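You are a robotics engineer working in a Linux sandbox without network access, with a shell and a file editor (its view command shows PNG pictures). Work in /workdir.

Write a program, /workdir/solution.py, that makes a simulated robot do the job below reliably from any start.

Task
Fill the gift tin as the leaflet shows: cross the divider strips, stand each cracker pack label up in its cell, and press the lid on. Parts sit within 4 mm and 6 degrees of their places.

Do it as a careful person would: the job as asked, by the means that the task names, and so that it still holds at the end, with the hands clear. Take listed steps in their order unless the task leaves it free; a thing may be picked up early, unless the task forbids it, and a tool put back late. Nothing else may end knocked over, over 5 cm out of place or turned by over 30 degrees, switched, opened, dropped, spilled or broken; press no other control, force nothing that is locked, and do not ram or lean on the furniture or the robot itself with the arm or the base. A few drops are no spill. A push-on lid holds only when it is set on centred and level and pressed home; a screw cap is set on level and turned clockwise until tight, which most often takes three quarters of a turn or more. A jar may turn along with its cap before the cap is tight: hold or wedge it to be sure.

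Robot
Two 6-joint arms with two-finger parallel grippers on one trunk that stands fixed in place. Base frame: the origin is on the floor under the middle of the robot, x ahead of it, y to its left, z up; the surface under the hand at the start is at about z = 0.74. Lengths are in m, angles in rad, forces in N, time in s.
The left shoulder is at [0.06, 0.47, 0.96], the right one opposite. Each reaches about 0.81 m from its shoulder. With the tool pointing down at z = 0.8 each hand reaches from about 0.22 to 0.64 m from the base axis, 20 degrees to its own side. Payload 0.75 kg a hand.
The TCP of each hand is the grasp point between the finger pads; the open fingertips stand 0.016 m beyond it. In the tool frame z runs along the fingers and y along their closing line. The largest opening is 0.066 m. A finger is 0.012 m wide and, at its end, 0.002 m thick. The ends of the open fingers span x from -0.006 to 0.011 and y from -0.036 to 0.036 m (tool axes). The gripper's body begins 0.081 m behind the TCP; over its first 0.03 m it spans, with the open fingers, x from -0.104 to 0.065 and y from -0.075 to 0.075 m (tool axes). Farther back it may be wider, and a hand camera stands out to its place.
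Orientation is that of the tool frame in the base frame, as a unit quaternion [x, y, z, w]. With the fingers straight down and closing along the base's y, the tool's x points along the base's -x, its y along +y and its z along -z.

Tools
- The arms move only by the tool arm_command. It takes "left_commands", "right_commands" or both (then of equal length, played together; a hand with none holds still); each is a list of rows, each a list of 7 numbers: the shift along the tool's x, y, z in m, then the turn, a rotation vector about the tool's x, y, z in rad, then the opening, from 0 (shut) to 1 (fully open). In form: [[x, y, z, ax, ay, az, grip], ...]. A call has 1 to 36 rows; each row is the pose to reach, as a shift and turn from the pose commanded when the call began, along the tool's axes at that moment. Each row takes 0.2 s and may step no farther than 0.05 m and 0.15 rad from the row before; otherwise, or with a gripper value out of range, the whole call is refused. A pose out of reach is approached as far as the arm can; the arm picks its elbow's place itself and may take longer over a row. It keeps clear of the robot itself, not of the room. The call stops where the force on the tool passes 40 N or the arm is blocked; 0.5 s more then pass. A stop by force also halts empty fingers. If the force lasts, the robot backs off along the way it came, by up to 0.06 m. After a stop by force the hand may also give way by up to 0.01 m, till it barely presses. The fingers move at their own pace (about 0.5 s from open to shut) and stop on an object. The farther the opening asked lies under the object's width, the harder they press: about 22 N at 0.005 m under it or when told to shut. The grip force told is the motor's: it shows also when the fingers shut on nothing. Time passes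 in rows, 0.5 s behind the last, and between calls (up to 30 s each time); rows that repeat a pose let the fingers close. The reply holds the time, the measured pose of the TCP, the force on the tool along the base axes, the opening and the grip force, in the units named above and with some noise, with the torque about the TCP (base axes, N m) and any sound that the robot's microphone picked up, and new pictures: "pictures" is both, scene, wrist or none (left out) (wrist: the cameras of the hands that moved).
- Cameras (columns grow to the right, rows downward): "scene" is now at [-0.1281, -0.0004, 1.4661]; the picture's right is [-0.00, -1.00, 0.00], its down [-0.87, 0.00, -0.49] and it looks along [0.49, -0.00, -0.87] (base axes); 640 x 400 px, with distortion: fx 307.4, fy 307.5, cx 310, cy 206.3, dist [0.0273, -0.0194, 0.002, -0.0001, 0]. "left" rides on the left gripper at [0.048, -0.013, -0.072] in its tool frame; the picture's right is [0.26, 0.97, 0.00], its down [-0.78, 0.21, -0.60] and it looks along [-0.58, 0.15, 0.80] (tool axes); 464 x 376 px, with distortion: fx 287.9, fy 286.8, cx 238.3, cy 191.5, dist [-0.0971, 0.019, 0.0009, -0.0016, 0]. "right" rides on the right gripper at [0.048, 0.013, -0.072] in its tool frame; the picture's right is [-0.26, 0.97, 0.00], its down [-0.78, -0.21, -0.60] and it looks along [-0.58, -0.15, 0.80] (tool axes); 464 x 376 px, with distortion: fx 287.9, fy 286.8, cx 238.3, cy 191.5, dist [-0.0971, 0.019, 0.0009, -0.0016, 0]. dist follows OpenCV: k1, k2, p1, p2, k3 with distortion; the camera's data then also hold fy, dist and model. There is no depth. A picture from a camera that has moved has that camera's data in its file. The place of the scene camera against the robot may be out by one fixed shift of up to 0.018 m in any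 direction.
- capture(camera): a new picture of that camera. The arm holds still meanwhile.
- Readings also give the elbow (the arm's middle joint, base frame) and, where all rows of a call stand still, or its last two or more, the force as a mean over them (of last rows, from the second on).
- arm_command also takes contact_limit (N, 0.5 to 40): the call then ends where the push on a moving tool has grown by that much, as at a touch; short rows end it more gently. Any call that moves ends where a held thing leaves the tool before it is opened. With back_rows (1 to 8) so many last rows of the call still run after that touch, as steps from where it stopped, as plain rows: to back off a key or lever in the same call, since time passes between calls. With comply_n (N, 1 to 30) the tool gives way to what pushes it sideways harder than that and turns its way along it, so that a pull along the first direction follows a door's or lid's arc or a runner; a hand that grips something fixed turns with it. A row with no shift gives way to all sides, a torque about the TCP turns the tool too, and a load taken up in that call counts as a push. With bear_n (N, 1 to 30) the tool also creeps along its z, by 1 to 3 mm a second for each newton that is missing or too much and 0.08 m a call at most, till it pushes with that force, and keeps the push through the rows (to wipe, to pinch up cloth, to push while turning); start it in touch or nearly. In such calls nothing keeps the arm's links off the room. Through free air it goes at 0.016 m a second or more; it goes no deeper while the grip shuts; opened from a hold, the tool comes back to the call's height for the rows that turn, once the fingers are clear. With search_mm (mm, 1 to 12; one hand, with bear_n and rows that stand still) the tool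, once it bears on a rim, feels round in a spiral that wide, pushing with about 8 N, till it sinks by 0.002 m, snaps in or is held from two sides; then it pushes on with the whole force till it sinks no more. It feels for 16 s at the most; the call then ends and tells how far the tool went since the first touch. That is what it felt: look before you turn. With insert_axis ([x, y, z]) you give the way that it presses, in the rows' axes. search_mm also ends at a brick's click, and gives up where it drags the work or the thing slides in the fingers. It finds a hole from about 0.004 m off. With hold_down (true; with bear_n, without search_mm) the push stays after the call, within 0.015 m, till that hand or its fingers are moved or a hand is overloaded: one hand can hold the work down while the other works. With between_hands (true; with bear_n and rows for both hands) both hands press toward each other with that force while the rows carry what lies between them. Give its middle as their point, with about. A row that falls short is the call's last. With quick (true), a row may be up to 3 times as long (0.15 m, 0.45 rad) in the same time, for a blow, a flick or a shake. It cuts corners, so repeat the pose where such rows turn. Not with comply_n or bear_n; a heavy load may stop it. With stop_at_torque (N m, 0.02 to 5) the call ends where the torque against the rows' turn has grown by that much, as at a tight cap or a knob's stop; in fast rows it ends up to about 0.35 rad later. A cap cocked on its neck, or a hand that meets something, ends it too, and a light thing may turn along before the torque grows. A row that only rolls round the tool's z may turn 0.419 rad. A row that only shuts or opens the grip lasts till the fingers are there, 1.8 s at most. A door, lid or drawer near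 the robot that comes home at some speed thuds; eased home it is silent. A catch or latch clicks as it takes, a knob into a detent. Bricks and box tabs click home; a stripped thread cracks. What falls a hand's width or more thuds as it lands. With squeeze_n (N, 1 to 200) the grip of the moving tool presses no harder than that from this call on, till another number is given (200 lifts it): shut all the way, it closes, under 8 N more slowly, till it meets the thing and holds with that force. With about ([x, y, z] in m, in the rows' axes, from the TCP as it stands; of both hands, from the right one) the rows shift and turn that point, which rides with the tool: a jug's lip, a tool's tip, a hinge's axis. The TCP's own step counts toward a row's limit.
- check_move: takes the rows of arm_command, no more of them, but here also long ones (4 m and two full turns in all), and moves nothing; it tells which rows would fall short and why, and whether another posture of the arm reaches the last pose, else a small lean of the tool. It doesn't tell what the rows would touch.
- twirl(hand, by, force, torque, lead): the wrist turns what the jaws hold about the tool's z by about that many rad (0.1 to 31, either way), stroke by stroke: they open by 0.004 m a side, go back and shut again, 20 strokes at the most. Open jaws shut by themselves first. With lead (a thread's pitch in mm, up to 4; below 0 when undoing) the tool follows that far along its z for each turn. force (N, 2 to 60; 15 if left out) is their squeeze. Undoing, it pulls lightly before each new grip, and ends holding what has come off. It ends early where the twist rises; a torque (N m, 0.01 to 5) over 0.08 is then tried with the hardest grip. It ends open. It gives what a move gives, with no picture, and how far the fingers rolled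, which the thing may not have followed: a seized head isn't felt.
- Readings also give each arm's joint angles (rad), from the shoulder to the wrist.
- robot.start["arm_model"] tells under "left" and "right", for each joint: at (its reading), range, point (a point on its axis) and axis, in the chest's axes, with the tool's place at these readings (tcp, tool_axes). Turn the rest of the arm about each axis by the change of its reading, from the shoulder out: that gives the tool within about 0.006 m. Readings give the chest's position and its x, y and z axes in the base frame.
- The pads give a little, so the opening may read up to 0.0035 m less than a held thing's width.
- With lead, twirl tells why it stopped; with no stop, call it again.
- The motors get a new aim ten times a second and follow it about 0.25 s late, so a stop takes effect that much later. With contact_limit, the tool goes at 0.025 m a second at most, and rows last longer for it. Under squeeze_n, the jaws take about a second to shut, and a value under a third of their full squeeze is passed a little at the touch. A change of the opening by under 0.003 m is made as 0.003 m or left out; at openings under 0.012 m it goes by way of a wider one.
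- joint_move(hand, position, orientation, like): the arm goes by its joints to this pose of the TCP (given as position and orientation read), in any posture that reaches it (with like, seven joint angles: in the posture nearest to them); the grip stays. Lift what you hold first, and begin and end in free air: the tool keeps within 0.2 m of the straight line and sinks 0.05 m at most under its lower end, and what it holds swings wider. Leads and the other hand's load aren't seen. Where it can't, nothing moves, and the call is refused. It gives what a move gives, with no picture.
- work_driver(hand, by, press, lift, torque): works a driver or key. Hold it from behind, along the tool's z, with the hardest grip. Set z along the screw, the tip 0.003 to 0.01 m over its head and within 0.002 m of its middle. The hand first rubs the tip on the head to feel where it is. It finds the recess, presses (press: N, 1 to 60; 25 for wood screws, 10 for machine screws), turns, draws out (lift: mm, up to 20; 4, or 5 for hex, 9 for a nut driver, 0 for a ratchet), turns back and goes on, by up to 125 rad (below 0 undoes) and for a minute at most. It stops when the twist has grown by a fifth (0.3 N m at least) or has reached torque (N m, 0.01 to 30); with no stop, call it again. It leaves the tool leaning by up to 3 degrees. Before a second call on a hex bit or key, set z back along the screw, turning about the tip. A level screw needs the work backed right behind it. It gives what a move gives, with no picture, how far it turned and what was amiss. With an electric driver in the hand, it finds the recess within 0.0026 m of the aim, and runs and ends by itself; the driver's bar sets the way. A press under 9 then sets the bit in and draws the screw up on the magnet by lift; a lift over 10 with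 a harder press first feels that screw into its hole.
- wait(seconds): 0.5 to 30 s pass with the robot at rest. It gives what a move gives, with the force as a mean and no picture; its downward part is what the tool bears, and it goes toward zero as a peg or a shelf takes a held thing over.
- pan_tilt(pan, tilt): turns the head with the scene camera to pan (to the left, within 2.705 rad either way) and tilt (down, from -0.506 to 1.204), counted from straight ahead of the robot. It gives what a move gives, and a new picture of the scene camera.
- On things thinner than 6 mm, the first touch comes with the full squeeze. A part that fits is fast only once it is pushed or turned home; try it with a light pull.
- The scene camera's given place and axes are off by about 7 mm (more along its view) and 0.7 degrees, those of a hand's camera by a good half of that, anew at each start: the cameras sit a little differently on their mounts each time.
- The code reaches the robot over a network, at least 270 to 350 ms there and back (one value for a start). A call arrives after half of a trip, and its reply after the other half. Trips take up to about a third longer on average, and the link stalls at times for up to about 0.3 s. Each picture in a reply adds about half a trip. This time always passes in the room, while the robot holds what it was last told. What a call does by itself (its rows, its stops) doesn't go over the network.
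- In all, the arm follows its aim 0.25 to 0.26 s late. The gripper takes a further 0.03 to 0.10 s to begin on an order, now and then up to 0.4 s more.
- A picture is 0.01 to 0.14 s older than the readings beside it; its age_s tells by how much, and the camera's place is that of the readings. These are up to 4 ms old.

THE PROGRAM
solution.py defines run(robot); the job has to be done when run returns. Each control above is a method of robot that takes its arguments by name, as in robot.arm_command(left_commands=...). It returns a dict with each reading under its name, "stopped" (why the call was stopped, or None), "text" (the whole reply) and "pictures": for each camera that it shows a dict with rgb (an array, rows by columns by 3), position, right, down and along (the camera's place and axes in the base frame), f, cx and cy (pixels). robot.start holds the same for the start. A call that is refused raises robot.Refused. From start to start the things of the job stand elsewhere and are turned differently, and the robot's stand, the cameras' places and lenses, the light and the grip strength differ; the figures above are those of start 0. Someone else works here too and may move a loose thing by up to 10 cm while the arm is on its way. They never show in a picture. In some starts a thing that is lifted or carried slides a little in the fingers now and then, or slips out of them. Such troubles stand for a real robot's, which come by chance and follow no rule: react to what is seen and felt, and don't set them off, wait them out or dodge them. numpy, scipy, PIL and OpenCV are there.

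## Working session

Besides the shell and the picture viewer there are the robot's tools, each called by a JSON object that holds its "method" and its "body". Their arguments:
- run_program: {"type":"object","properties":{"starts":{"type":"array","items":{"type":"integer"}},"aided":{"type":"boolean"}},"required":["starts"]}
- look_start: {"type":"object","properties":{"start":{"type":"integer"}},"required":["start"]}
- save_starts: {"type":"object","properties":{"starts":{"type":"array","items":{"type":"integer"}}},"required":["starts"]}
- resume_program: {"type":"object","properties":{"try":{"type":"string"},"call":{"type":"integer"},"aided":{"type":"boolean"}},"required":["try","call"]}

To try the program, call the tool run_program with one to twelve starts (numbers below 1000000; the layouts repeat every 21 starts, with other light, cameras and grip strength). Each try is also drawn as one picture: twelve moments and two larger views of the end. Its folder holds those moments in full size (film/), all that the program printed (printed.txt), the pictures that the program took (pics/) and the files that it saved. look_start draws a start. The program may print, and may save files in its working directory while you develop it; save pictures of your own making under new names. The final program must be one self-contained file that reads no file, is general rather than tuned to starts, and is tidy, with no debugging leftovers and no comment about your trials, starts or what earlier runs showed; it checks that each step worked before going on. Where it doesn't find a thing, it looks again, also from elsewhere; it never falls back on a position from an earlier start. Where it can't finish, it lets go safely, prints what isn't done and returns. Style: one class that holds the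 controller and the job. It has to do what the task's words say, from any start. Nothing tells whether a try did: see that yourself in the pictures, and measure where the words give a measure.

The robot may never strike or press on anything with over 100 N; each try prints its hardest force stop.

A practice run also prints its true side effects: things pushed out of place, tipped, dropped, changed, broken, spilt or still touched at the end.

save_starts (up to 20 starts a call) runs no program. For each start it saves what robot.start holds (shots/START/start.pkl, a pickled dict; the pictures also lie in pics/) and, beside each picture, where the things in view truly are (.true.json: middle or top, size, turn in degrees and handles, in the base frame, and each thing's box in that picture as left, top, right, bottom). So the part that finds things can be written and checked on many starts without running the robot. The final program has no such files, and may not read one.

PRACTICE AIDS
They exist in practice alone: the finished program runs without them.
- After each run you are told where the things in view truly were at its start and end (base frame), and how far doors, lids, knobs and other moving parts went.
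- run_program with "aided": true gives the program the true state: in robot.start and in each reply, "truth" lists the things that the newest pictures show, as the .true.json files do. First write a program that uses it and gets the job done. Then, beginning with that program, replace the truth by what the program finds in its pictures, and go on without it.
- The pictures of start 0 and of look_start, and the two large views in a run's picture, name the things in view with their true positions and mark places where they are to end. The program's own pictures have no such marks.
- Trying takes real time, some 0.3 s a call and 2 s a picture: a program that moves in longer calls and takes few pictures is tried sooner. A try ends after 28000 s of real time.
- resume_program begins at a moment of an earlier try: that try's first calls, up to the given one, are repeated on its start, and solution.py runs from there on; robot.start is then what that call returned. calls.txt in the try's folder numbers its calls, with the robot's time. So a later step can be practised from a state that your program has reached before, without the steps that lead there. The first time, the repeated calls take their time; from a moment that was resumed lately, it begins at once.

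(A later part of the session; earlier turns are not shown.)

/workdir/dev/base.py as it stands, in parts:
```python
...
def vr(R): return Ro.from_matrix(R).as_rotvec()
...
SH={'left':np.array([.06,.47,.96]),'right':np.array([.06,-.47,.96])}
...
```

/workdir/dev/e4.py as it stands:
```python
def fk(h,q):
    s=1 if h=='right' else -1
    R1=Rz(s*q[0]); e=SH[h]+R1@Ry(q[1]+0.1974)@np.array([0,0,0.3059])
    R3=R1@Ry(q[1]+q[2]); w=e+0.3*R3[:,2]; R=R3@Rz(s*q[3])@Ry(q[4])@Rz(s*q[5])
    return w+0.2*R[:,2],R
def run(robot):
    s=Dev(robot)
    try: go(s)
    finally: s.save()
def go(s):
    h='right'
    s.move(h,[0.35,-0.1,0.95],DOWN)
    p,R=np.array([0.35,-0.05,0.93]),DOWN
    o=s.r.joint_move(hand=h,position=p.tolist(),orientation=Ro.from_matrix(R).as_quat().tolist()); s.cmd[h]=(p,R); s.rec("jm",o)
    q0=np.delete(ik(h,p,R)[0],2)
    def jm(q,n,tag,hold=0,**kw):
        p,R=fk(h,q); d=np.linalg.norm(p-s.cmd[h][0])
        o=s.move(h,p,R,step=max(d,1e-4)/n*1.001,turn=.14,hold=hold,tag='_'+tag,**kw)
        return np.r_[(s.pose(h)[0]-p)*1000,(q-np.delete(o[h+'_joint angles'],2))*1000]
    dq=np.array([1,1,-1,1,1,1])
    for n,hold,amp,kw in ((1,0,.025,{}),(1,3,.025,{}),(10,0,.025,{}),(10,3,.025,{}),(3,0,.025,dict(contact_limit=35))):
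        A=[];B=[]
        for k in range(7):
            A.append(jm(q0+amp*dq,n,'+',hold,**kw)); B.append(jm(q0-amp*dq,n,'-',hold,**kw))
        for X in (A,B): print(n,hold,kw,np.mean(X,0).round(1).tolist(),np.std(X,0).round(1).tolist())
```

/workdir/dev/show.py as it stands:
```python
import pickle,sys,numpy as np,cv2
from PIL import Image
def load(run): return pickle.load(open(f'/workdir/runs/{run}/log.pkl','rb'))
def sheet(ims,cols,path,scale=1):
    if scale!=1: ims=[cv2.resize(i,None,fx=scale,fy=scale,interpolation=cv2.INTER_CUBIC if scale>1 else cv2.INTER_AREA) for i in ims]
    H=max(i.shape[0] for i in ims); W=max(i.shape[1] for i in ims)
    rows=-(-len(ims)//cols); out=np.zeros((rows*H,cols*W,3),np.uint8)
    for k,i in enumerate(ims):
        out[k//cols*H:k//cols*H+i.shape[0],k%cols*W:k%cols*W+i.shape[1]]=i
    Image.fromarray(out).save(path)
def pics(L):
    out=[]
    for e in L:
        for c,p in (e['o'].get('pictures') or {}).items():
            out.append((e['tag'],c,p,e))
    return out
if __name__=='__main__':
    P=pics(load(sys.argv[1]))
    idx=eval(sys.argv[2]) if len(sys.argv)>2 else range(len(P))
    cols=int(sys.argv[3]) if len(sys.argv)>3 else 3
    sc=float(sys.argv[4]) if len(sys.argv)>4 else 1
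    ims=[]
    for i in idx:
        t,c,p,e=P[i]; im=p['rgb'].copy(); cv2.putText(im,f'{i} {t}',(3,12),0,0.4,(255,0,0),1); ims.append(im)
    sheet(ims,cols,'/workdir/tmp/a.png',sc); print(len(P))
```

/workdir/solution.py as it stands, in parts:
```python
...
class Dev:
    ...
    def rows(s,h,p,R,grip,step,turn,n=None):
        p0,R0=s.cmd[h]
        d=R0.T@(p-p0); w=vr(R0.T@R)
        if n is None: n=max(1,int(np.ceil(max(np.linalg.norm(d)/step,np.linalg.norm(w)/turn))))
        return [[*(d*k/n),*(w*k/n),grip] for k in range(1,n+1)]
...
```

View /workdir/tmp/a.png

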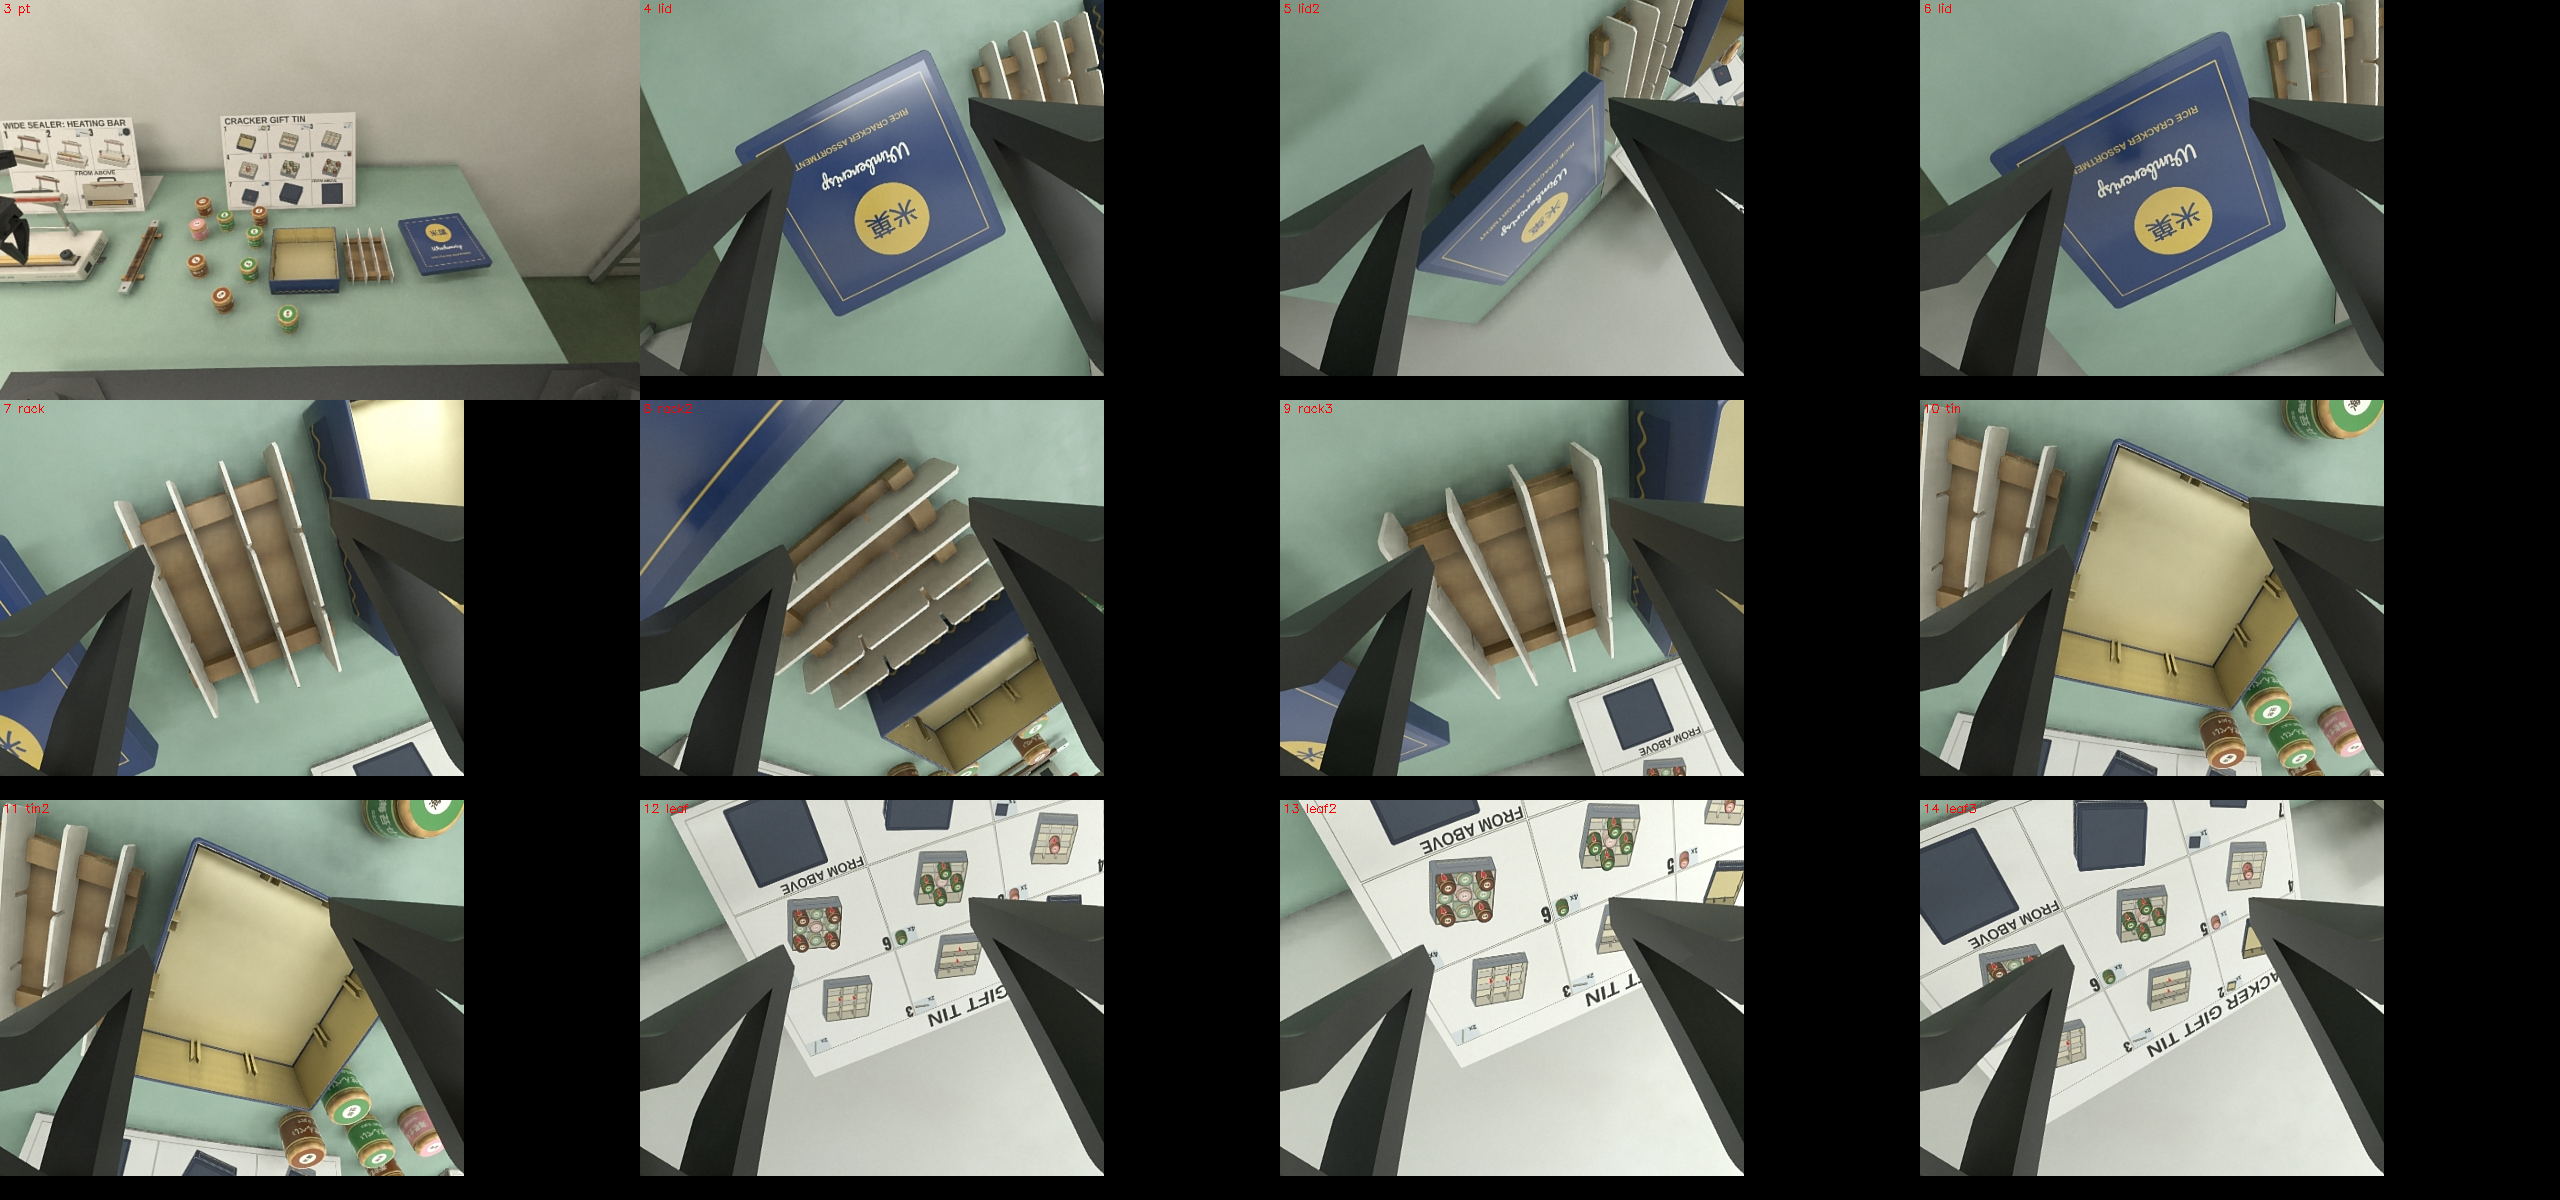

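```bash
cd /workdir; cat tmp/an2.py | head -50; cat > tmp/q.py <<'E'
import sys; sys.path.insert(0,'dev')
from show import *
from base import *
exec(open('dev/e4.py').read().split('def run')[0])
L=load('007_start4'); E=[]
for e in L:
    o=e['o']
    for h in SH:
        q=np.delete(o[h+'_joint angles'],2); p,R=fk(h,q); E.append(np.r_[(p-o[h+'_position']),vr(R@Ro.from_quat(o[h+'_orientation']).as_matrix().T)]*1000)
E=np.array(E); print(E[0::2].mean(0),E[0::2].std(0)); print(E[1::2].mean(0),E[1::2].std(0))
print(L[5]['o']['text'])
p=pics(L)[4][2]; print({k:v for k,v in p.items() if k!='rgb'})
E
python3 tmp/q.py
```

```text
import sys; sys.path.insert(0,'dev'); sys.path.insert(0,'tmp')
from show import *
from base import *
from an1 import fkj
np.set_printoptions(linewidth=200,suppress=True,precision=1)
def grav(h,q):
    t,R,J,e,w=fkj(h,q); s=SH[h]
    pts=[((s+e)/2,0.8,1),((e+w)/2,0.73,2),(w+R[:,2]*0.09,0.85,5)]
    org=[s,s,e,w,w,w]; g=np.zeros(6)
    for c,m,last in pts:
        for j in range(last+1): g[j]+=np.cross(c-org[j],[0,0,-9.81*m])@J[3:,j]
    return g
def data(run,h):
    L=load(run); prev=None; D=[]
    for e in L[1:]:
        if e.get('h')!=h: continue
        o=e['o']; qc=ik(h,*e['cmd'][h])[0]; qr=np.delete(o[h+'_joint angles'],2)
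        if qc is None: continue
        qc=np.delete(qc,2)
        if prev is not None: D.append((qc-qr,qr-prev,grav(h,qr),'small' in e['tag'],qr))
        prev=qr
    return [np.array(x) for x in zip(*D)]
if __name__=='__main__':
 for run in ('007_start1','007_start4','007_start6'):
  for h in ('right','left'):
    E,dq,G,sm,Q=data(run,h); print(run,h)
    for j in range(6):
        m=np.abs(dq[:,j])>0.003; sg=np.sign(dq[m,j]); g=G[m,j]
        A=np.c_[np.ones(m.sum()),g,sg,sg*np.abs(g)]; y=E[m,j]*1000
        if j in(0,5): A=A[:,[0,2]]
        x=np.linalg.lstsq(A,y,rcond=None)[0]; r=y-A@x
        print('  j',j,m.sum(),'g',np.round([g.min(),g.max()],1),'coef',x,'rms',round(r.std(),1),'small',round(r[sm[m]].std(),1), 'stuck range',np.round([E[~m,j].min()*1000,E[~m,j].max()*1000]) if (~m).any() else '')
[ 0.26766584 -0.07776469 -0.30406279  0.67140193  0.53361042 -1.12841039] [0.22290581 0.24230492 0.32255344 1.01859262 1.18775    0.96728156]
[ 0.24286839  0.15423298 -0.36542935 -0.48356482  0.40572216  0.88458435] [0.24654025 0.23987126 0.35586802 0.95842739 1.36764121 1.17466541]
time: 9.6
left_position: [0.3796, 0.1613, 1.0812]
left_orientation: [0.379, 0.925, 0.003, -0.002]
left_force: [-10.1, 9.8, -7.5]
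left_torque: [-0.14, -0.28, 0.02]
left_opening: 0.066
left_grasp_force: 0.0
left_joint angles: [0.77, 0.318, 0.0, 1.07, -0.003, 1.759, -0.01]
left_elbow: [0.168, 0.365, 1.2261]
right_position: [0.3786, -0.0338, 1.1372]
right_orientation: [0.657, -0.595, -0.381, -0.264]
right_force: [-9.5, -7.0, -4.0]
right_torque: [-0.04, -0.2, -0.18]
right_opening: 0.066
right_grasp_force: 0.1
right_joint angles: [0.66, 0.323, 0.0, 1.164, 0.895, 1.272, -1.114]
right_elbow: [0.1801, -0.377, 1.2261]
left joints allow a turn about the tool's z of: [2.967, -2.967]
chest position: [0.0, 0.0001, 0.96]
chest axes: [[1.0, 0.0, 0.0], [0.0, 1.0, 0.0], [0.0, 0.0, 1.0]]
head pan, tilt: [-0.024, 0.862]
{'position': array([ 0.3802, -0.1226,  1.1392]), 'right': array([-0.9497,  0.0034,  0.313 ]), 'down': array([0.313 , 0.0031, 0.9497]), 'along': array([ 0.0023,  1.    , -0.004 ]), 'f': 287.9, 'cx': 238.3, 'cy': 191.5, 'fy': 286.8, 'dist': array([-0.0971,  0.019 ,  0.0009, -0.0016,  0.    ]), 'model': 'radial', 'age_s': 0.032}
```

```bash
cd /workdir; python3 tmp/an2.py; python3 - <<'E'
import pickle
d=pickle.load(open('/workdir/shots/0/start.pkl','rb'))
print(d['arm_model']['right'])
print(d.keys())
E
```

```text
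007_start1 right
  j 0 45 g [0. 0.] coef [1.9 1.3] rms 2.8 small 2.8 stuck range [-3.  0.]
  j 1 42 g [2.2 8.8] coef [ 9.6 -2.3  4.7  1.3] rms 4.8 small 4.8 stuck range [-14.  14.]
  j 2 45 g [3.1 3.9] coef [  9.   -3.6 -15.3   6.9] rms 5.9 small 4.5 stuck range [-1.  6.]
  j 3 13 g [-0.5  0. ] coef [  -2.2  706.9    1.5 -702.1] rms 2.5 small 2.4 stuck range [-14.   3.]
  j 4 45 g [-0.   0.3] coef [  2.4  -0.2   3.2 -16.2] rms 4.4 small 3.7 stuck range [ 2. 11.]
  j 5 46 g [-0.  0.] coef [4.2 2.5] rms 4.9 small 5.1 stuck range [-4.  2.]
007_start1 left
  j 0 35 g [0. 0.] coef [-0.4  2.2] rms 2.5 small 1.9 stuck range [-7.  4.]
  j 1 34 g [2.5 8.2] coef [ 6.1 -2.6 -0.9  1.9] rms 3.9 small 2.5 stuck range [-27.  -1.]
  j 2 40 g [2.9 3.6] coef [20.3 -5.4 35.2 -8.4] rms 6.1 small 4.8 stuck range [-6. 14.]
  j 3 6 g [-0.  0.] coef [   0.1 1649.1   -0.9  432.8] rms 0.3 small 0.1 stuck range [-3.  7.]
  j 4 42 g [-0.  0.] coef [ -1.4 288.1   3.1  25.6] rms 3.9 small 3.6 stuck range [-9.  5.]
  j 5 50 g [-0.  0.] coef [-0.7  3.2] rms 3.7 small 3.6 stuck range [-0.  5.]
007_start4 right
  j 0 46 g [0. 0.] coef [1.9 1. ] rms 3.8 small 2.9 stuck range [-2.  2.]
  j 1 39 g [2.2 8.9] coef [12.9 -3.1  5.9  0.8] rms 5.7 small 3.9 stuck range [-25.   7.]
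  j 2 46 g [3.1 3.9] coef [-72.9  21.3  46.9 -11.6] rms 8.1 small 6.5 stuck range [-6.  8.]
  j 3 11 g [-0.5  0. ] coef [  -2.7  671.8    1.8 -688.2] rms 2.8 small 3.1 stuck range [-14.   2.]
  j 4 47 g [-0.   0.3] coef [  1.8 -47.    1.9  13.2] rms 5.8 small 5.5 stuck range [2. 8.]
  j 5 46 g [-0.  0.] coef [4.9 1.5] rms 5.1 small 4.2 stuck range [-0.  3.]
007_start4 left
  j 0 37 g [0. 0.] coef [1.6 1.7] rms 3.1 small 2.3 stuck range [-2.  3.]
  j 1 35 g [2.5 8.2] coef [ 5.9 -2.1  9.1 -0. ] rms 4.1 small 4.1 stuck range [-39.   4.]
  j 2 40 g [2.9 3.6] coef [-42.8  13.4  35.4  -9. ] rms 6.7 small 6.7 stuck range [-6. 16.]
  j 3 8 g [-0.  0.] coef [   0.  1569.3   -0.5  301.7] rms 0.4 small 0.0 stuck range [-5.  7.]
  j 4 46 g [-0.  0.] coef [  -1.4  315.5    3.2 -117.3] rms 5.1 small 5.0 stuck range [-8.  5.]
  j 5 50 g [-0.  0.] coef [0.  3.7] rms 4.1 small 4.3 stuck range [-4. 12.]
007_start6 right
  j 0 45 g [0. 0.] coef [1.  2.4] rms 3.6 small 2.5 stuck range [-3.  0.]
  j 1 42 g [2.2 8.8] coef [12.2 -2.5  5.6  1.2] rms 3.0 small 3.0 stuck range [-21.  13.]
  j 2 45 g [3.1 3.9] coef [-45.2  12.1  25.5  -4.8] rms 5.0 small 4.9 stuck range [-4.  7.]
  j 3 10 g [-0.5  0. ] coef [  -2.2  687.     1.1 -695.3] rms 1.8 small 0.7 stuck range [-16.   3.]
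  j 4 44 g [-0.   0.3] coef [  2.7 -33.2   3.1  -3.2] rms 4.2 small 4.1 stuck range [2. 9.]
  j 5 47 g [-0.  0.] coef [3.1 3.2] rms 5.3 small 4.8 stuck range [-5. -1.]
007_start6 left
  j 0 36 g [0. 0.] coef [0.2 2.6] rms 2.5 small 2.1 stuck range [-1.  4.]
  j 1 34 g [2.5 8.2] coef [ 9.2 -3.  -2.2  2.2] rms 3.8 small 3.5 stuck range [-12.   6.]
  j 2 37 g [2.9 3.6] coef [ 8.4 -2.3 29.  -6.7] rms 4.4 small 4.3 stuck range [-8. 15.]
  j 3 10 g [-0.  0.] coef [   0.4 1623.8   -0.5  270.3] rms 0.9 small 0.2 stuck range [-0. 14.]
  j 4 42 g [-0.  0.] coef [  0.4 164.    3.6 -21.4] rms 4.2 small 3.8 stuck range [-6. 10.]
  j 5 49 g [-0.  0.] coef [-1.7  4.5] rms 3.3 small 3.2 stuck range [-4.  5.]
{'at': [1.08176, 0.45763, 0.0, 0.95906, 0.00052, 1.74097, 1.07652], 'range': [[-3.05433, 3.05433], [-1.81514, 1.22173], [0.0, 0.0], [0.03491, 3.10669], [-3.05433, 3.05433], [-1.8326, 2.19911], [-3.05433, 3.05433]], 'point': [[0.06, -0.47, -0.048], [0.06, -0.47, 0.0], [0.06, -0.47, 0.0], [0.1473, -0.3058, 0.2428], [0.2402, -0.1314, 0.2735], [0.2866, -0.0441, 0.2889], [0.2858, -0.0456, 0.1842]], 'axis': [[0.0, 0.0, 1.0], [-0.8828, 0.4697, 0.0], [0.0, 0.0, 0.0], [-0.8828, 0.4697, 0.0], [0.4642, 0.8723, 0.1535], [-0.8828, 0.4697, 0.0005], [-0.008, -0.0139, -0.9999]], 'slides': [False, False, False, False, False, False, False], 'tcp': [0.2851, -0.0469, 0.0892], 'tool_axes': [[-1.0, -0.0045, 0.0073], [-0.0046, 0.9999, -0.0139], [-0.0072, -0.0139, -0.9999]]}
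dict_keys(['stopped', 'text', 'time', 'left_position', 'left_orientation', 'left_force', 'left_torque', 'left_opening', 'left_grasp_force', 'left_joint angles', 'left_elbow', 'right_position', 'right_orientation', 'right_force', 'right_torque', 'right_opening', 'right_grasp_force', 'right_joint angles', 'right_elbow', 'chest position', 'chest axes', 'head pan, tilt', 'pictures', 'arm_model'])
```

```bash
mkdir -p /workdir/src; cd /workdir; cat > src/a_geometry.py <<'E'
"""Fills the gift tin: crossed divider strips, nine cracker packs, then the lid."""
from types import SimpleNamespace as Record

import cv2
import numpy as np
from numpy.linalg import inv, norm
from scipy.ndimage import gaussian_filter1d
from scipy.optimize import least_squares
from scipy.spatial.transform import Rotation

# The robot. Lengths are in m, angles in rad.
HANDS = ("left", "right")
SIDE = {"left": -1, "right": 1}
SHOULDER = {"left": np.array([0.06, 0.47, 0.96]), "right": np.array([0.06, -0.47, 0.96])}
UPPER_ARM, FOREARM, HAND, ELBOW_BEND = 0.30594, 0.3, 0.2, 0.1974
LOWEST = np.array([-2.95, -1.7, 0.42, -2.95, -1.75, -2.95])
HIGHEST = np.array([2.95, 1.19, 3.0, 2.95, 2.1, 2.95])
WIDEST = 0.066
X, Y, Z = np.eye(3)


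def unit(v):
    return np.asarray(v, float) / norm(v)


def turn(axis, angle=1.0):
    return Rotation.from_rotvec(np.asarray(axis, float) * angle).as_matrix()


def frame(rotation=np.eye(3), position=(0, 0, 0)):
    pose = np.eye(4)
    pose[:3, :3], pose[:3, 3] = rotation, position
    return pose


def shift(offset):
    return frame(position=offset)


def twist(vector):
    return frame(turn(vector[3:]), vector[:3])


def untwist(pose):
    return np.r_[pose[:3, 3], Rotation.from_matrix(pose[:3, :3]).as_rotvec()]


def carry(pose, points):
    return np.asarray(points) @ pose[:3, :3].T + pose[:3, 3]


def axes(along, closing):
    """The tool's axes with the fingers pointing `along` and closing as near to `closing` as they can."""
    z = unit(along)
    y = unit(closing - z * (z @ closing))
    return np.column_stack([np.cross(y, z), y, z])


def wrap(angle, period=2 * np.pi):
    return (angle + period / 2) % period - period / 2


def links(hand, q):
    """The pose of the tool at joint angles q, with each joint's axis and a point on it."""
    s, shoulder = SIDE[hand], SHOULDER[hand]
    waist = turn(Z, s * q[0])
    elbow = shoulder + UPPER_ARM * waist @ turn(Y, q[1] + ELBOW_BEND)[:, 2]
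    forearm = waist @ turn(Y, q[1] + q[2])
    wrist = elbow + FOREARM * forearm[:, 2]
    rolled = forearm @ turn(Z, s * q[3])
    tool = rolled @ turn(Y, q[4]) @ turn(Z, s * q[5])
    joint_axes = [s * Z, waist[:, 1], waist[:, 1], s * forearm[:, 2], rolled[:, 1], s * tool[:, 2]]
    pivots = [shoulder, shoulder, elbow, wrist, wrist, wrist]
    return frame(tool, wrist + HAND * tool[:, 2]), np.array(joint_axes), np.array(pivots)


def jacobian(hand, q):
    pose, joint_axes, pivots = links(hand, q)
    return np.hstack([np.cross(joint_axes, pose[:3, 3] - pivots), joint_axes]).T


def weight_torques(hand, q):
    """What the arm's own weight loads each joint with, in N m."""
    pose, joint_axes, pivots = links(hand, q)
    masses = [(0.8, (pivots[1] + pivots[2]) / 2, 2), (0.73, (pivots[2] + pivots[3]) / 2, 3),
              (0.85, pivots[3] + 0.09 * pose[:3, 2], 6)]
    torques = np.zeros(6)
    for mass, centre, joints in masses:
        torques[:joints] += (np.cross(centre - pivots, -9.81 * mass * Z) * joint_axes).sum(1)[:joints]
    return torques


def joints_for(hand, pose, near=None):
    """Joint angles that put the tool at `pose`, with the wrist bent as at `near`; None if out of reach."""
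    s = SIDE[hand]
    wrist = pose[:3, 3] - HAND * pose[:3, 2] - SHOULDER[hand]
    span = norm(wrist)
    if not 0.15 < span < UPPER_ARM + FOREARM:
        return None
    heading = np.arctan2(wrist[1], wrist[0])
    bend = np.pi - np.arccos((UPPER_ARM ** 2 + FOREARM ** 2 - span ** 2) / (2 * UPPER_ARM * FOREARM))
    raised = np.arctan2(norm(wrist[:2]), wrist[2]) - np.arccos(
        (UPPER_ARM ** 2 + span ** 2 - FOREARM ** 2) / (2 * UPPER_ARM * span))
    rest = (turn(Z, heading) @ turn(Y, raised + bend)).T @ pose[:3, :3]
    roll, pitch = np.arctan2(rest[1, 2], rest[0, 2]), np.arccos(np.clip(rest[2, 2], -1, 1))
    if abs(wrap(roll - (0 if near is None else s * near[3]))) > np.pi / 2:
        roll, pitch = wrap(roll + np.pi), -pitch
    rest = (turn(Z, roll) @ turn(Y, pitch)).T @ rest
    return np.array([s * heading, raised - ELBOW_BEND, bend + ELBOW_BEND, s * roll, pitch,
                     s * np.arctan2(rest[1, 0], rest[0, 0])])


def within_limits(q, margin=0.0):
    return q is not None and bool(np.all((q >= LOWEST + margin) & (q <= HIGHEST - margin)))


def camera_mount(hand):
    """Where the hand's camera is built to sit, in the tool frame."""
    s = SIDE[hand]
    along = unit([-0.576, -0.153 * s, 0.803])
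    down = unit(np.cross(along, [-0.2566 * s, 0.9665, 0]))
    return frame(np.column_stack([np.cross(down, along), down, along]), [0.0483, 0.0129 * s, -0.0724])
E
cat > dev/e5.py <<'E'
import pickle
class Exp:
    def __init__(s,robot):
        s.r=robot; s.o=robot.start; s.log=[dict(tag='start',o=s.o)]; s.cmd={}; s.grip={h:1. for h in HANDS}
    def q(s,h): return np.delete(s.o[h+'_joint angles'],2)
    def rec(s,tag,o,**kw):
        s.o=o; s.log.append(dict(tag=tag,o=o,cmd=dict(s.cmd),**kw))
    def sync(s,h,q):
        T=links(h,q)[0]; o=s.r.joint_move(hand=h,position=T[:3,3].tolist(),orientation=Rotation.from_matrix(T[:3,:3]).as_quat().tolist(),like=np.insert(q,2,0).tolist())
        s.cmd[h]=q; s.rec('sync',o,h=h)
    def go(s,h,q,tag,pic=False,slow=4):
        q0=s.cmd[h]; d=q-q0; n=int(np.ceil(max(np.abs(d).sum()/.13,np.abs(d[:3]).sum()*.7/.045)))+1
        ts=list(np.arange(1,n+1)/n); last=ts[-2] if n>1 else 0
        ts=ts[:-1]+list(last+(1-last)*(1-.45**np.arange(1,slow+1)))+[1,1]
        Q=[q0+d*t for t in ts]
        while Q:
            B=inv(links(h,s.cmd[h])[0]); rows=[]
            while Q and len(rows)<36:
                x=untwist(B@links(h,Q[0])[0])
                if norm(x[3:])>1.5: break
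                rows.append([*map(float,x),s.grip[h]]); s.cmd[h]=Q.pop(0)
            o=s.r.arm_command(**{h+'_commands':rows},**({'pictures':'wrist'} if pic and not Q else {}))
            s.rec(tag if not Q else '_',o,h=h)
            if o['stopped'] or 'out of reach' in o['text']: print('STOP',tag,o['stopped'],o['text'][:200]); s.sync(h,q); return
def look(h,at,frm,roll):
    R=axes(at-frm,turn(Z,roll)@Y); return frame(R,frm)@inv(camera_mount(h))
def run(robot):
    s=Exp(robot)
    try: go(s)
    finally: pickle.dump(s.log,open('log.pkl','wb'))
def go(s):
    rng=np.random.default_rng(1)
    tin=[t for t in s.o['truth'] if 'gift' in t['name']][0]; lid=[t for t in s.o['truth'] if 'lid' in t['name']]
    park={h:joints_for(h,frame(axes(-Z,Y),[.3,-.47*SIDE[h],1.05])) for h in HANDS}
    for h in HANDS: s.sync(h,park[h])
    s.rec('scene',s.r.pan_tilt(pan=0,tilt=1.0))
    for h in HANDS:
        k=0
        while k<(12 if h=='left' else 17):
            th=tin if k<12 or not lid else lid[0]
            at=np.array(th['centre']); a=rng.uniform(0,2*np.pi); e=rng.uniform(0,.9); d=rng.uniform(.2,.36)
            T=look(h,at,at+d*np.array([np.sin(e)*np.cos(a),np.sin(e)*np.sin(a),np.cos(e)]),rng.uniform(-np.pi,np.pi))
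            q=joints_for(h,T)
            if not within_limits(q,.1) or q[4]<.3 or T[2,3]<.89 or T[2,2]>-.45 or abs(q[3])>1.2 or q[2]<.6: continue
            if min(links(h,s.cmd[h]+(q-s.cmd[h])*t)[0][2,3] for t in np.linspace(0,1,9))<.885: continue
            s.go(h,q,'tin' if th is tin else 'lid',True); k+=1
            if k%4==0:
                dq=rng.choice([-1,1],6)*.06; dq[1]=-abs(dq[1]); dq[2]=abs(dq[2])*(-1)**(k//4); s.go(h,q+dq,'away'); s.go(h,q,'tin' if th is tin else 'lid',True)
        s.go(h,park[h],'park')
E
cat src/a_geometry.py dev/e5.py > solution.py; python3 -c "
import solution as S, numpy as np
q=np.array([.3,.4,1.2,.5,1.,-.7]);print(S.joints_for('left',S.links('left',q)[0]), S.weight_torques('left',q))"
```

```text
[ 0.3  0.4  1.2  0.5  1.  -0.7] [ 0.00000000e+00  7.30597784e+00  3.96334335e+00 -3.02625508e-01
  3.37249328e-01 -1.66533454e-16]
```

{"method": "run_program", "body": {"starts": [5,26,13], "aided": true}}

```text
start 5: the program ran to its end; ended at 345 s after 82 calls; force stops 0; side effects: none; picture: runs/011_start5/film.png
truly, at the start (base frame, m): gift tin middle [0.378, -0.005, 0.772], turned -93.0 degrees; divider strip middle [0.52, -0.135, 0.765], turned 4.0 degrees; divider strip middle [0.522, -0.169, 0.765], turned 4.0 degrees; divider strip middle [0.524, -0.203, 0.765], turned 4.0 degrees; divider strip middle [0.526, -0.237, 0.765], turned 4.0 degrees; seaweed cracker pack middle [0.597, -0.071, 0.767], turned -61.0 degrees; soy cracker pack middle [0.527, 0.188, 0.767], turned 48.0 degrees; soy cracker pack middle [0.34, 0.201, 0.767], turned 139.0 degrees; soy cracker pack middle [0.433, 0.182, 0.767], turned 23.0 degrees; seaweed cracker pack middle [0.386, 0.294, 0.767], turned -110.0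 degrees; shrimp cracker pack middle [0.52, 0.103, 0.767], turned 107.0 degrees; seaweed cracker pack middle [0.712, 0.239, 0.767], turned 156.0 degrees; seaweed cracker pack middle [0.648, 0.132, 0.767], turned -179.0 degrees; soy cracker pack middle [0.631, 0.282, 0.767], turned 13.0 degrees; tin lid middle [0.392, -0.387, 0.794], turned -61.0 degrees; scorched heating bar middle [0.53, 0.505, 0.758], turned 0.0 degrees
truly, at the end (base frame, m): gift tin middle [0.378, -0.005, 0.772], turned -93.0 degrees; divider strip middle [0.52, -0.135, 0.765], turned 4.0 degrees; divider strip middle [0.522, -0.169, 0.765], turned 4.0 degrees; divider strip middle [0.524, -0.203, 0.765], turned 4.0 degrees; divider strip middle [0.526, -0.237, 0.765], turned 4.0 degrees; seaweed cracker pack middle [0.597, -0.071, 0.767], turned -61.0 degrees; soy cracker pack middle [0.527, 0.188, 0.767], turned 48.0 degrees; soy cracker pack middle [0.34, 0.201, 0.767], turned 139.0 degrees; soy cracker pack middle [0.433, 0.182, 0.767], turned 23.0 degrees; seaweed cracker pack middle [0.386, 0.294, 0.767], turned -110.0 degrees; shrimp cracker pack middle [0.52, 0.103, 0.767], turned 107.0 degrees; seaweed cracker pack middle [0.712, 0.239, 0.767], turned 156.0 degrees; seaweed cracker pack middle [0.648, 0.132, 0.767], turned -179.0 degrees; soy cracker pack middle [0.631, 0.282, 0.767], turned 13.0 degrees; tin lid middle [0.392, -0.387, 0.794], turned -61.0 degrees; lid block middle [0.392, -0.387, 0.77], turned -61.0 degrees

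start 26: the program ran to its end; ended at 343 s after 82 calls; force stops 0; side effects: none; picture: runs/011_start26/film.png
truly, at the start (base frame, m): gift tin middle [0.378, -0.005, 0.772], turned -93.0 degrees; divider strip middle [0.52, -0.135, 0.765], turned 4.0 degrees; divider strip middle [0.522, -0.169, 0.765], turned 4.0 degrees; divider strip middle [0.524, -0.203, 0.765], turned 4.0 degrees; divider strip middle [0.526, -0.237, 0.765], turned 4.0 degrees; seaweed cracker pack middle [0.597, -0.071, 0.767], turned -61.0 degrees; soy cracker pack middle [0.527, 0.188, 0.767], turned 48.0 degrees; soy cracker pack middle [0.34, 0.202, 0.767], turned 139.0 degrees; soy cracker pack middle [0.433, 0.182, 0.767], turned 23.0 degrees; seaweed cracker pack middle [0.386, 0.294, 0.767], turned -110.0 degrees; shrimp cracker pack middle [0.52, 0.104, 0.767], turned 107.0 degrees; seaweed cracker pack middle [0.711, 0.24, 0.767], turned 156.0 degrees; seaweed cracker pack middle [0.648, 0.132, 0.767], turned -179.0 degrees; soy cracker pack middle [0.631, 0.282, 0.767], turned 13.0 degrees; tin lid middle [0.393, -0.387, 0.794], turned -61.0 degrees; strip rack middle [0.523, -0.186, 0.749], turned -86.0 degrees
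truly, at the end (base frame, m): gift tin middle [0.378, -0.005, 0.772], turned -93.0 degrees; divider strip middle [0.52, -0.135, 0.765], turned 4.0 degrees; divider strip middle [0.522, -0.169, 0.765], turned 4.0 degrees; divider strip middle [0.524, -0.203, 0.765], turned 4.0 degrees; divider strip middle [0.526, -0.237, 0.765], turned 4.0 degrees; seaweed cracker pack middle [0.597, -0.071, 0.767], turned -61.0 degrees; soy cracker pack middle [0.527, 0.188, 0.767], turned 48.0 degrees; soy cracker pack middle [0.34, 0.202, 0.767], turned 139.0 degrees; soy cracker pack middle [0.433, 0.182, 0.767], turned 23.0 degrees; seaweed cracker pack middle [0.386, 0.294, 0.767], turned -110.0 degrees; shrimp cracker pack middle [0.52, 0.104, 0.767], turned 107.0 degrees; seaweed cracker pack middle [0.711, 0.24, 0.767], turned 156.0 degrees; seaweed cracker pack middle [0.648, 0.132, 0.767], turned -179.0 degrees; soy cracker pack middle [0.631, 0.282, 0.767], turned 13.0 degrees; tin lid middle [0.393, -0.387, 0.794], turned -61.0 degrees; lid block middle [0.393, -0.387, 0.77], turned -61.0 degrees

start 13: the program ran to its end; ended at 316 s after 79 calls; force stops 0; side effects: none; picture: runs/011_start13/film.png
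truly, at the start (base frame, m): gift tin middle [0.467, 0.016, 0.772], turned -88.0 degrees; divider strip middle [0.506, -0.122, 0.765], turned 0.0 degrees; divider strip middle [0.506, -0.156, 0.765], turned 0.0 degrees; divider strip middle [0.506, -0.19, 0.765], turned 0.0 degrees; divider strip middle [0.506, -0.224, 0.765], turned 0.0 degrees; seaweed cracker pack middle [0.569, 0.248, 0.767], turned -2.0 degrees; soy cracker pack middle [0.726, 0.283, 0.767], turned 79.0 degrees; soy cracker pack middle [0.381, 0.422, 0.767], turned -30.0 degrees; soy cracker pack middle [0.24, 0.081, 0.767], turned 91.0 degrees; seaweed cracker pack middle [0.469, 0.183, 0.767], turned -19.0 degrees; shrimp cracker pack middle [0.511, 0.377, 0.767], turned 44.0 degrees; seaweed cracker pack middle [0.364, 0.247, 0.767], turned 49.0 degrees; seaweed cracker pack middle [0.479, 0.272, 0.767], turned 104.0 degrees; soy cracker pack middle [0.627, 0.388, 0.767], turned 173.0 degrees; tin lid middle [0.389, -0.347, 0.794], turned -88.0 degrees; scorched heating bar middle [0.53, 0.505, 0.758], turned 0.0 degrees
truly, at the end (base frame, m): gift tin middle [0.467, 0.016, 0.772], turned -88.0 degrees; divider strip middle [0.506, -0.122, 0.765], turned 0.0 degrees; divider strip middle [0.506, -0.156, 0.765], turned 0.0 degrees; divider strip middle [0.506, -0.19, 0.765], turned 0.0 degrees; divider strip middle [0.506, -0.224, 0.765], turned 0.0 degrees; seaweed cracker pack middle [0.569, 0.248, 0.767], turned -2.0 degrees; soy cracker pack middle [0.726, 0.283, 0.767], turned 79.0 degrees; soy cracker pack middle [0.381, 0.422, 0.767], turned -30.0 degrees; soy cracker pack middle [0.24, 0.081, 0.767], turned 91.0 degrees; seaweed cracker pack middle [0.469, 0.183, 0.767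], turned -19.0 degrees; shrimp cracker pack middle [0.511, 0.377, 0.767], turned 44.0 degrees; seaweed cracker pack middle [0.364, 0.247, 0.767], turned 49.0 degrees; seaweed cracker pack middle [0.479, 0.272, 0.767], turned 104.0 degrees; soy cracker pack middle [0.627, 0.388, 0.767], turned 173.0 degrees; tin lid middle [0.389, -0.347, 0.794], turned -88.0 degrees; lid block middle [0.389, -0.347, 0.77], turned -88.0 degrees
```

```bash
cd /workdir; python3 dev/show.py 011_start26 "[4,5,7,9,12,20,24,29,36]" 3 1
```

```text
40
```

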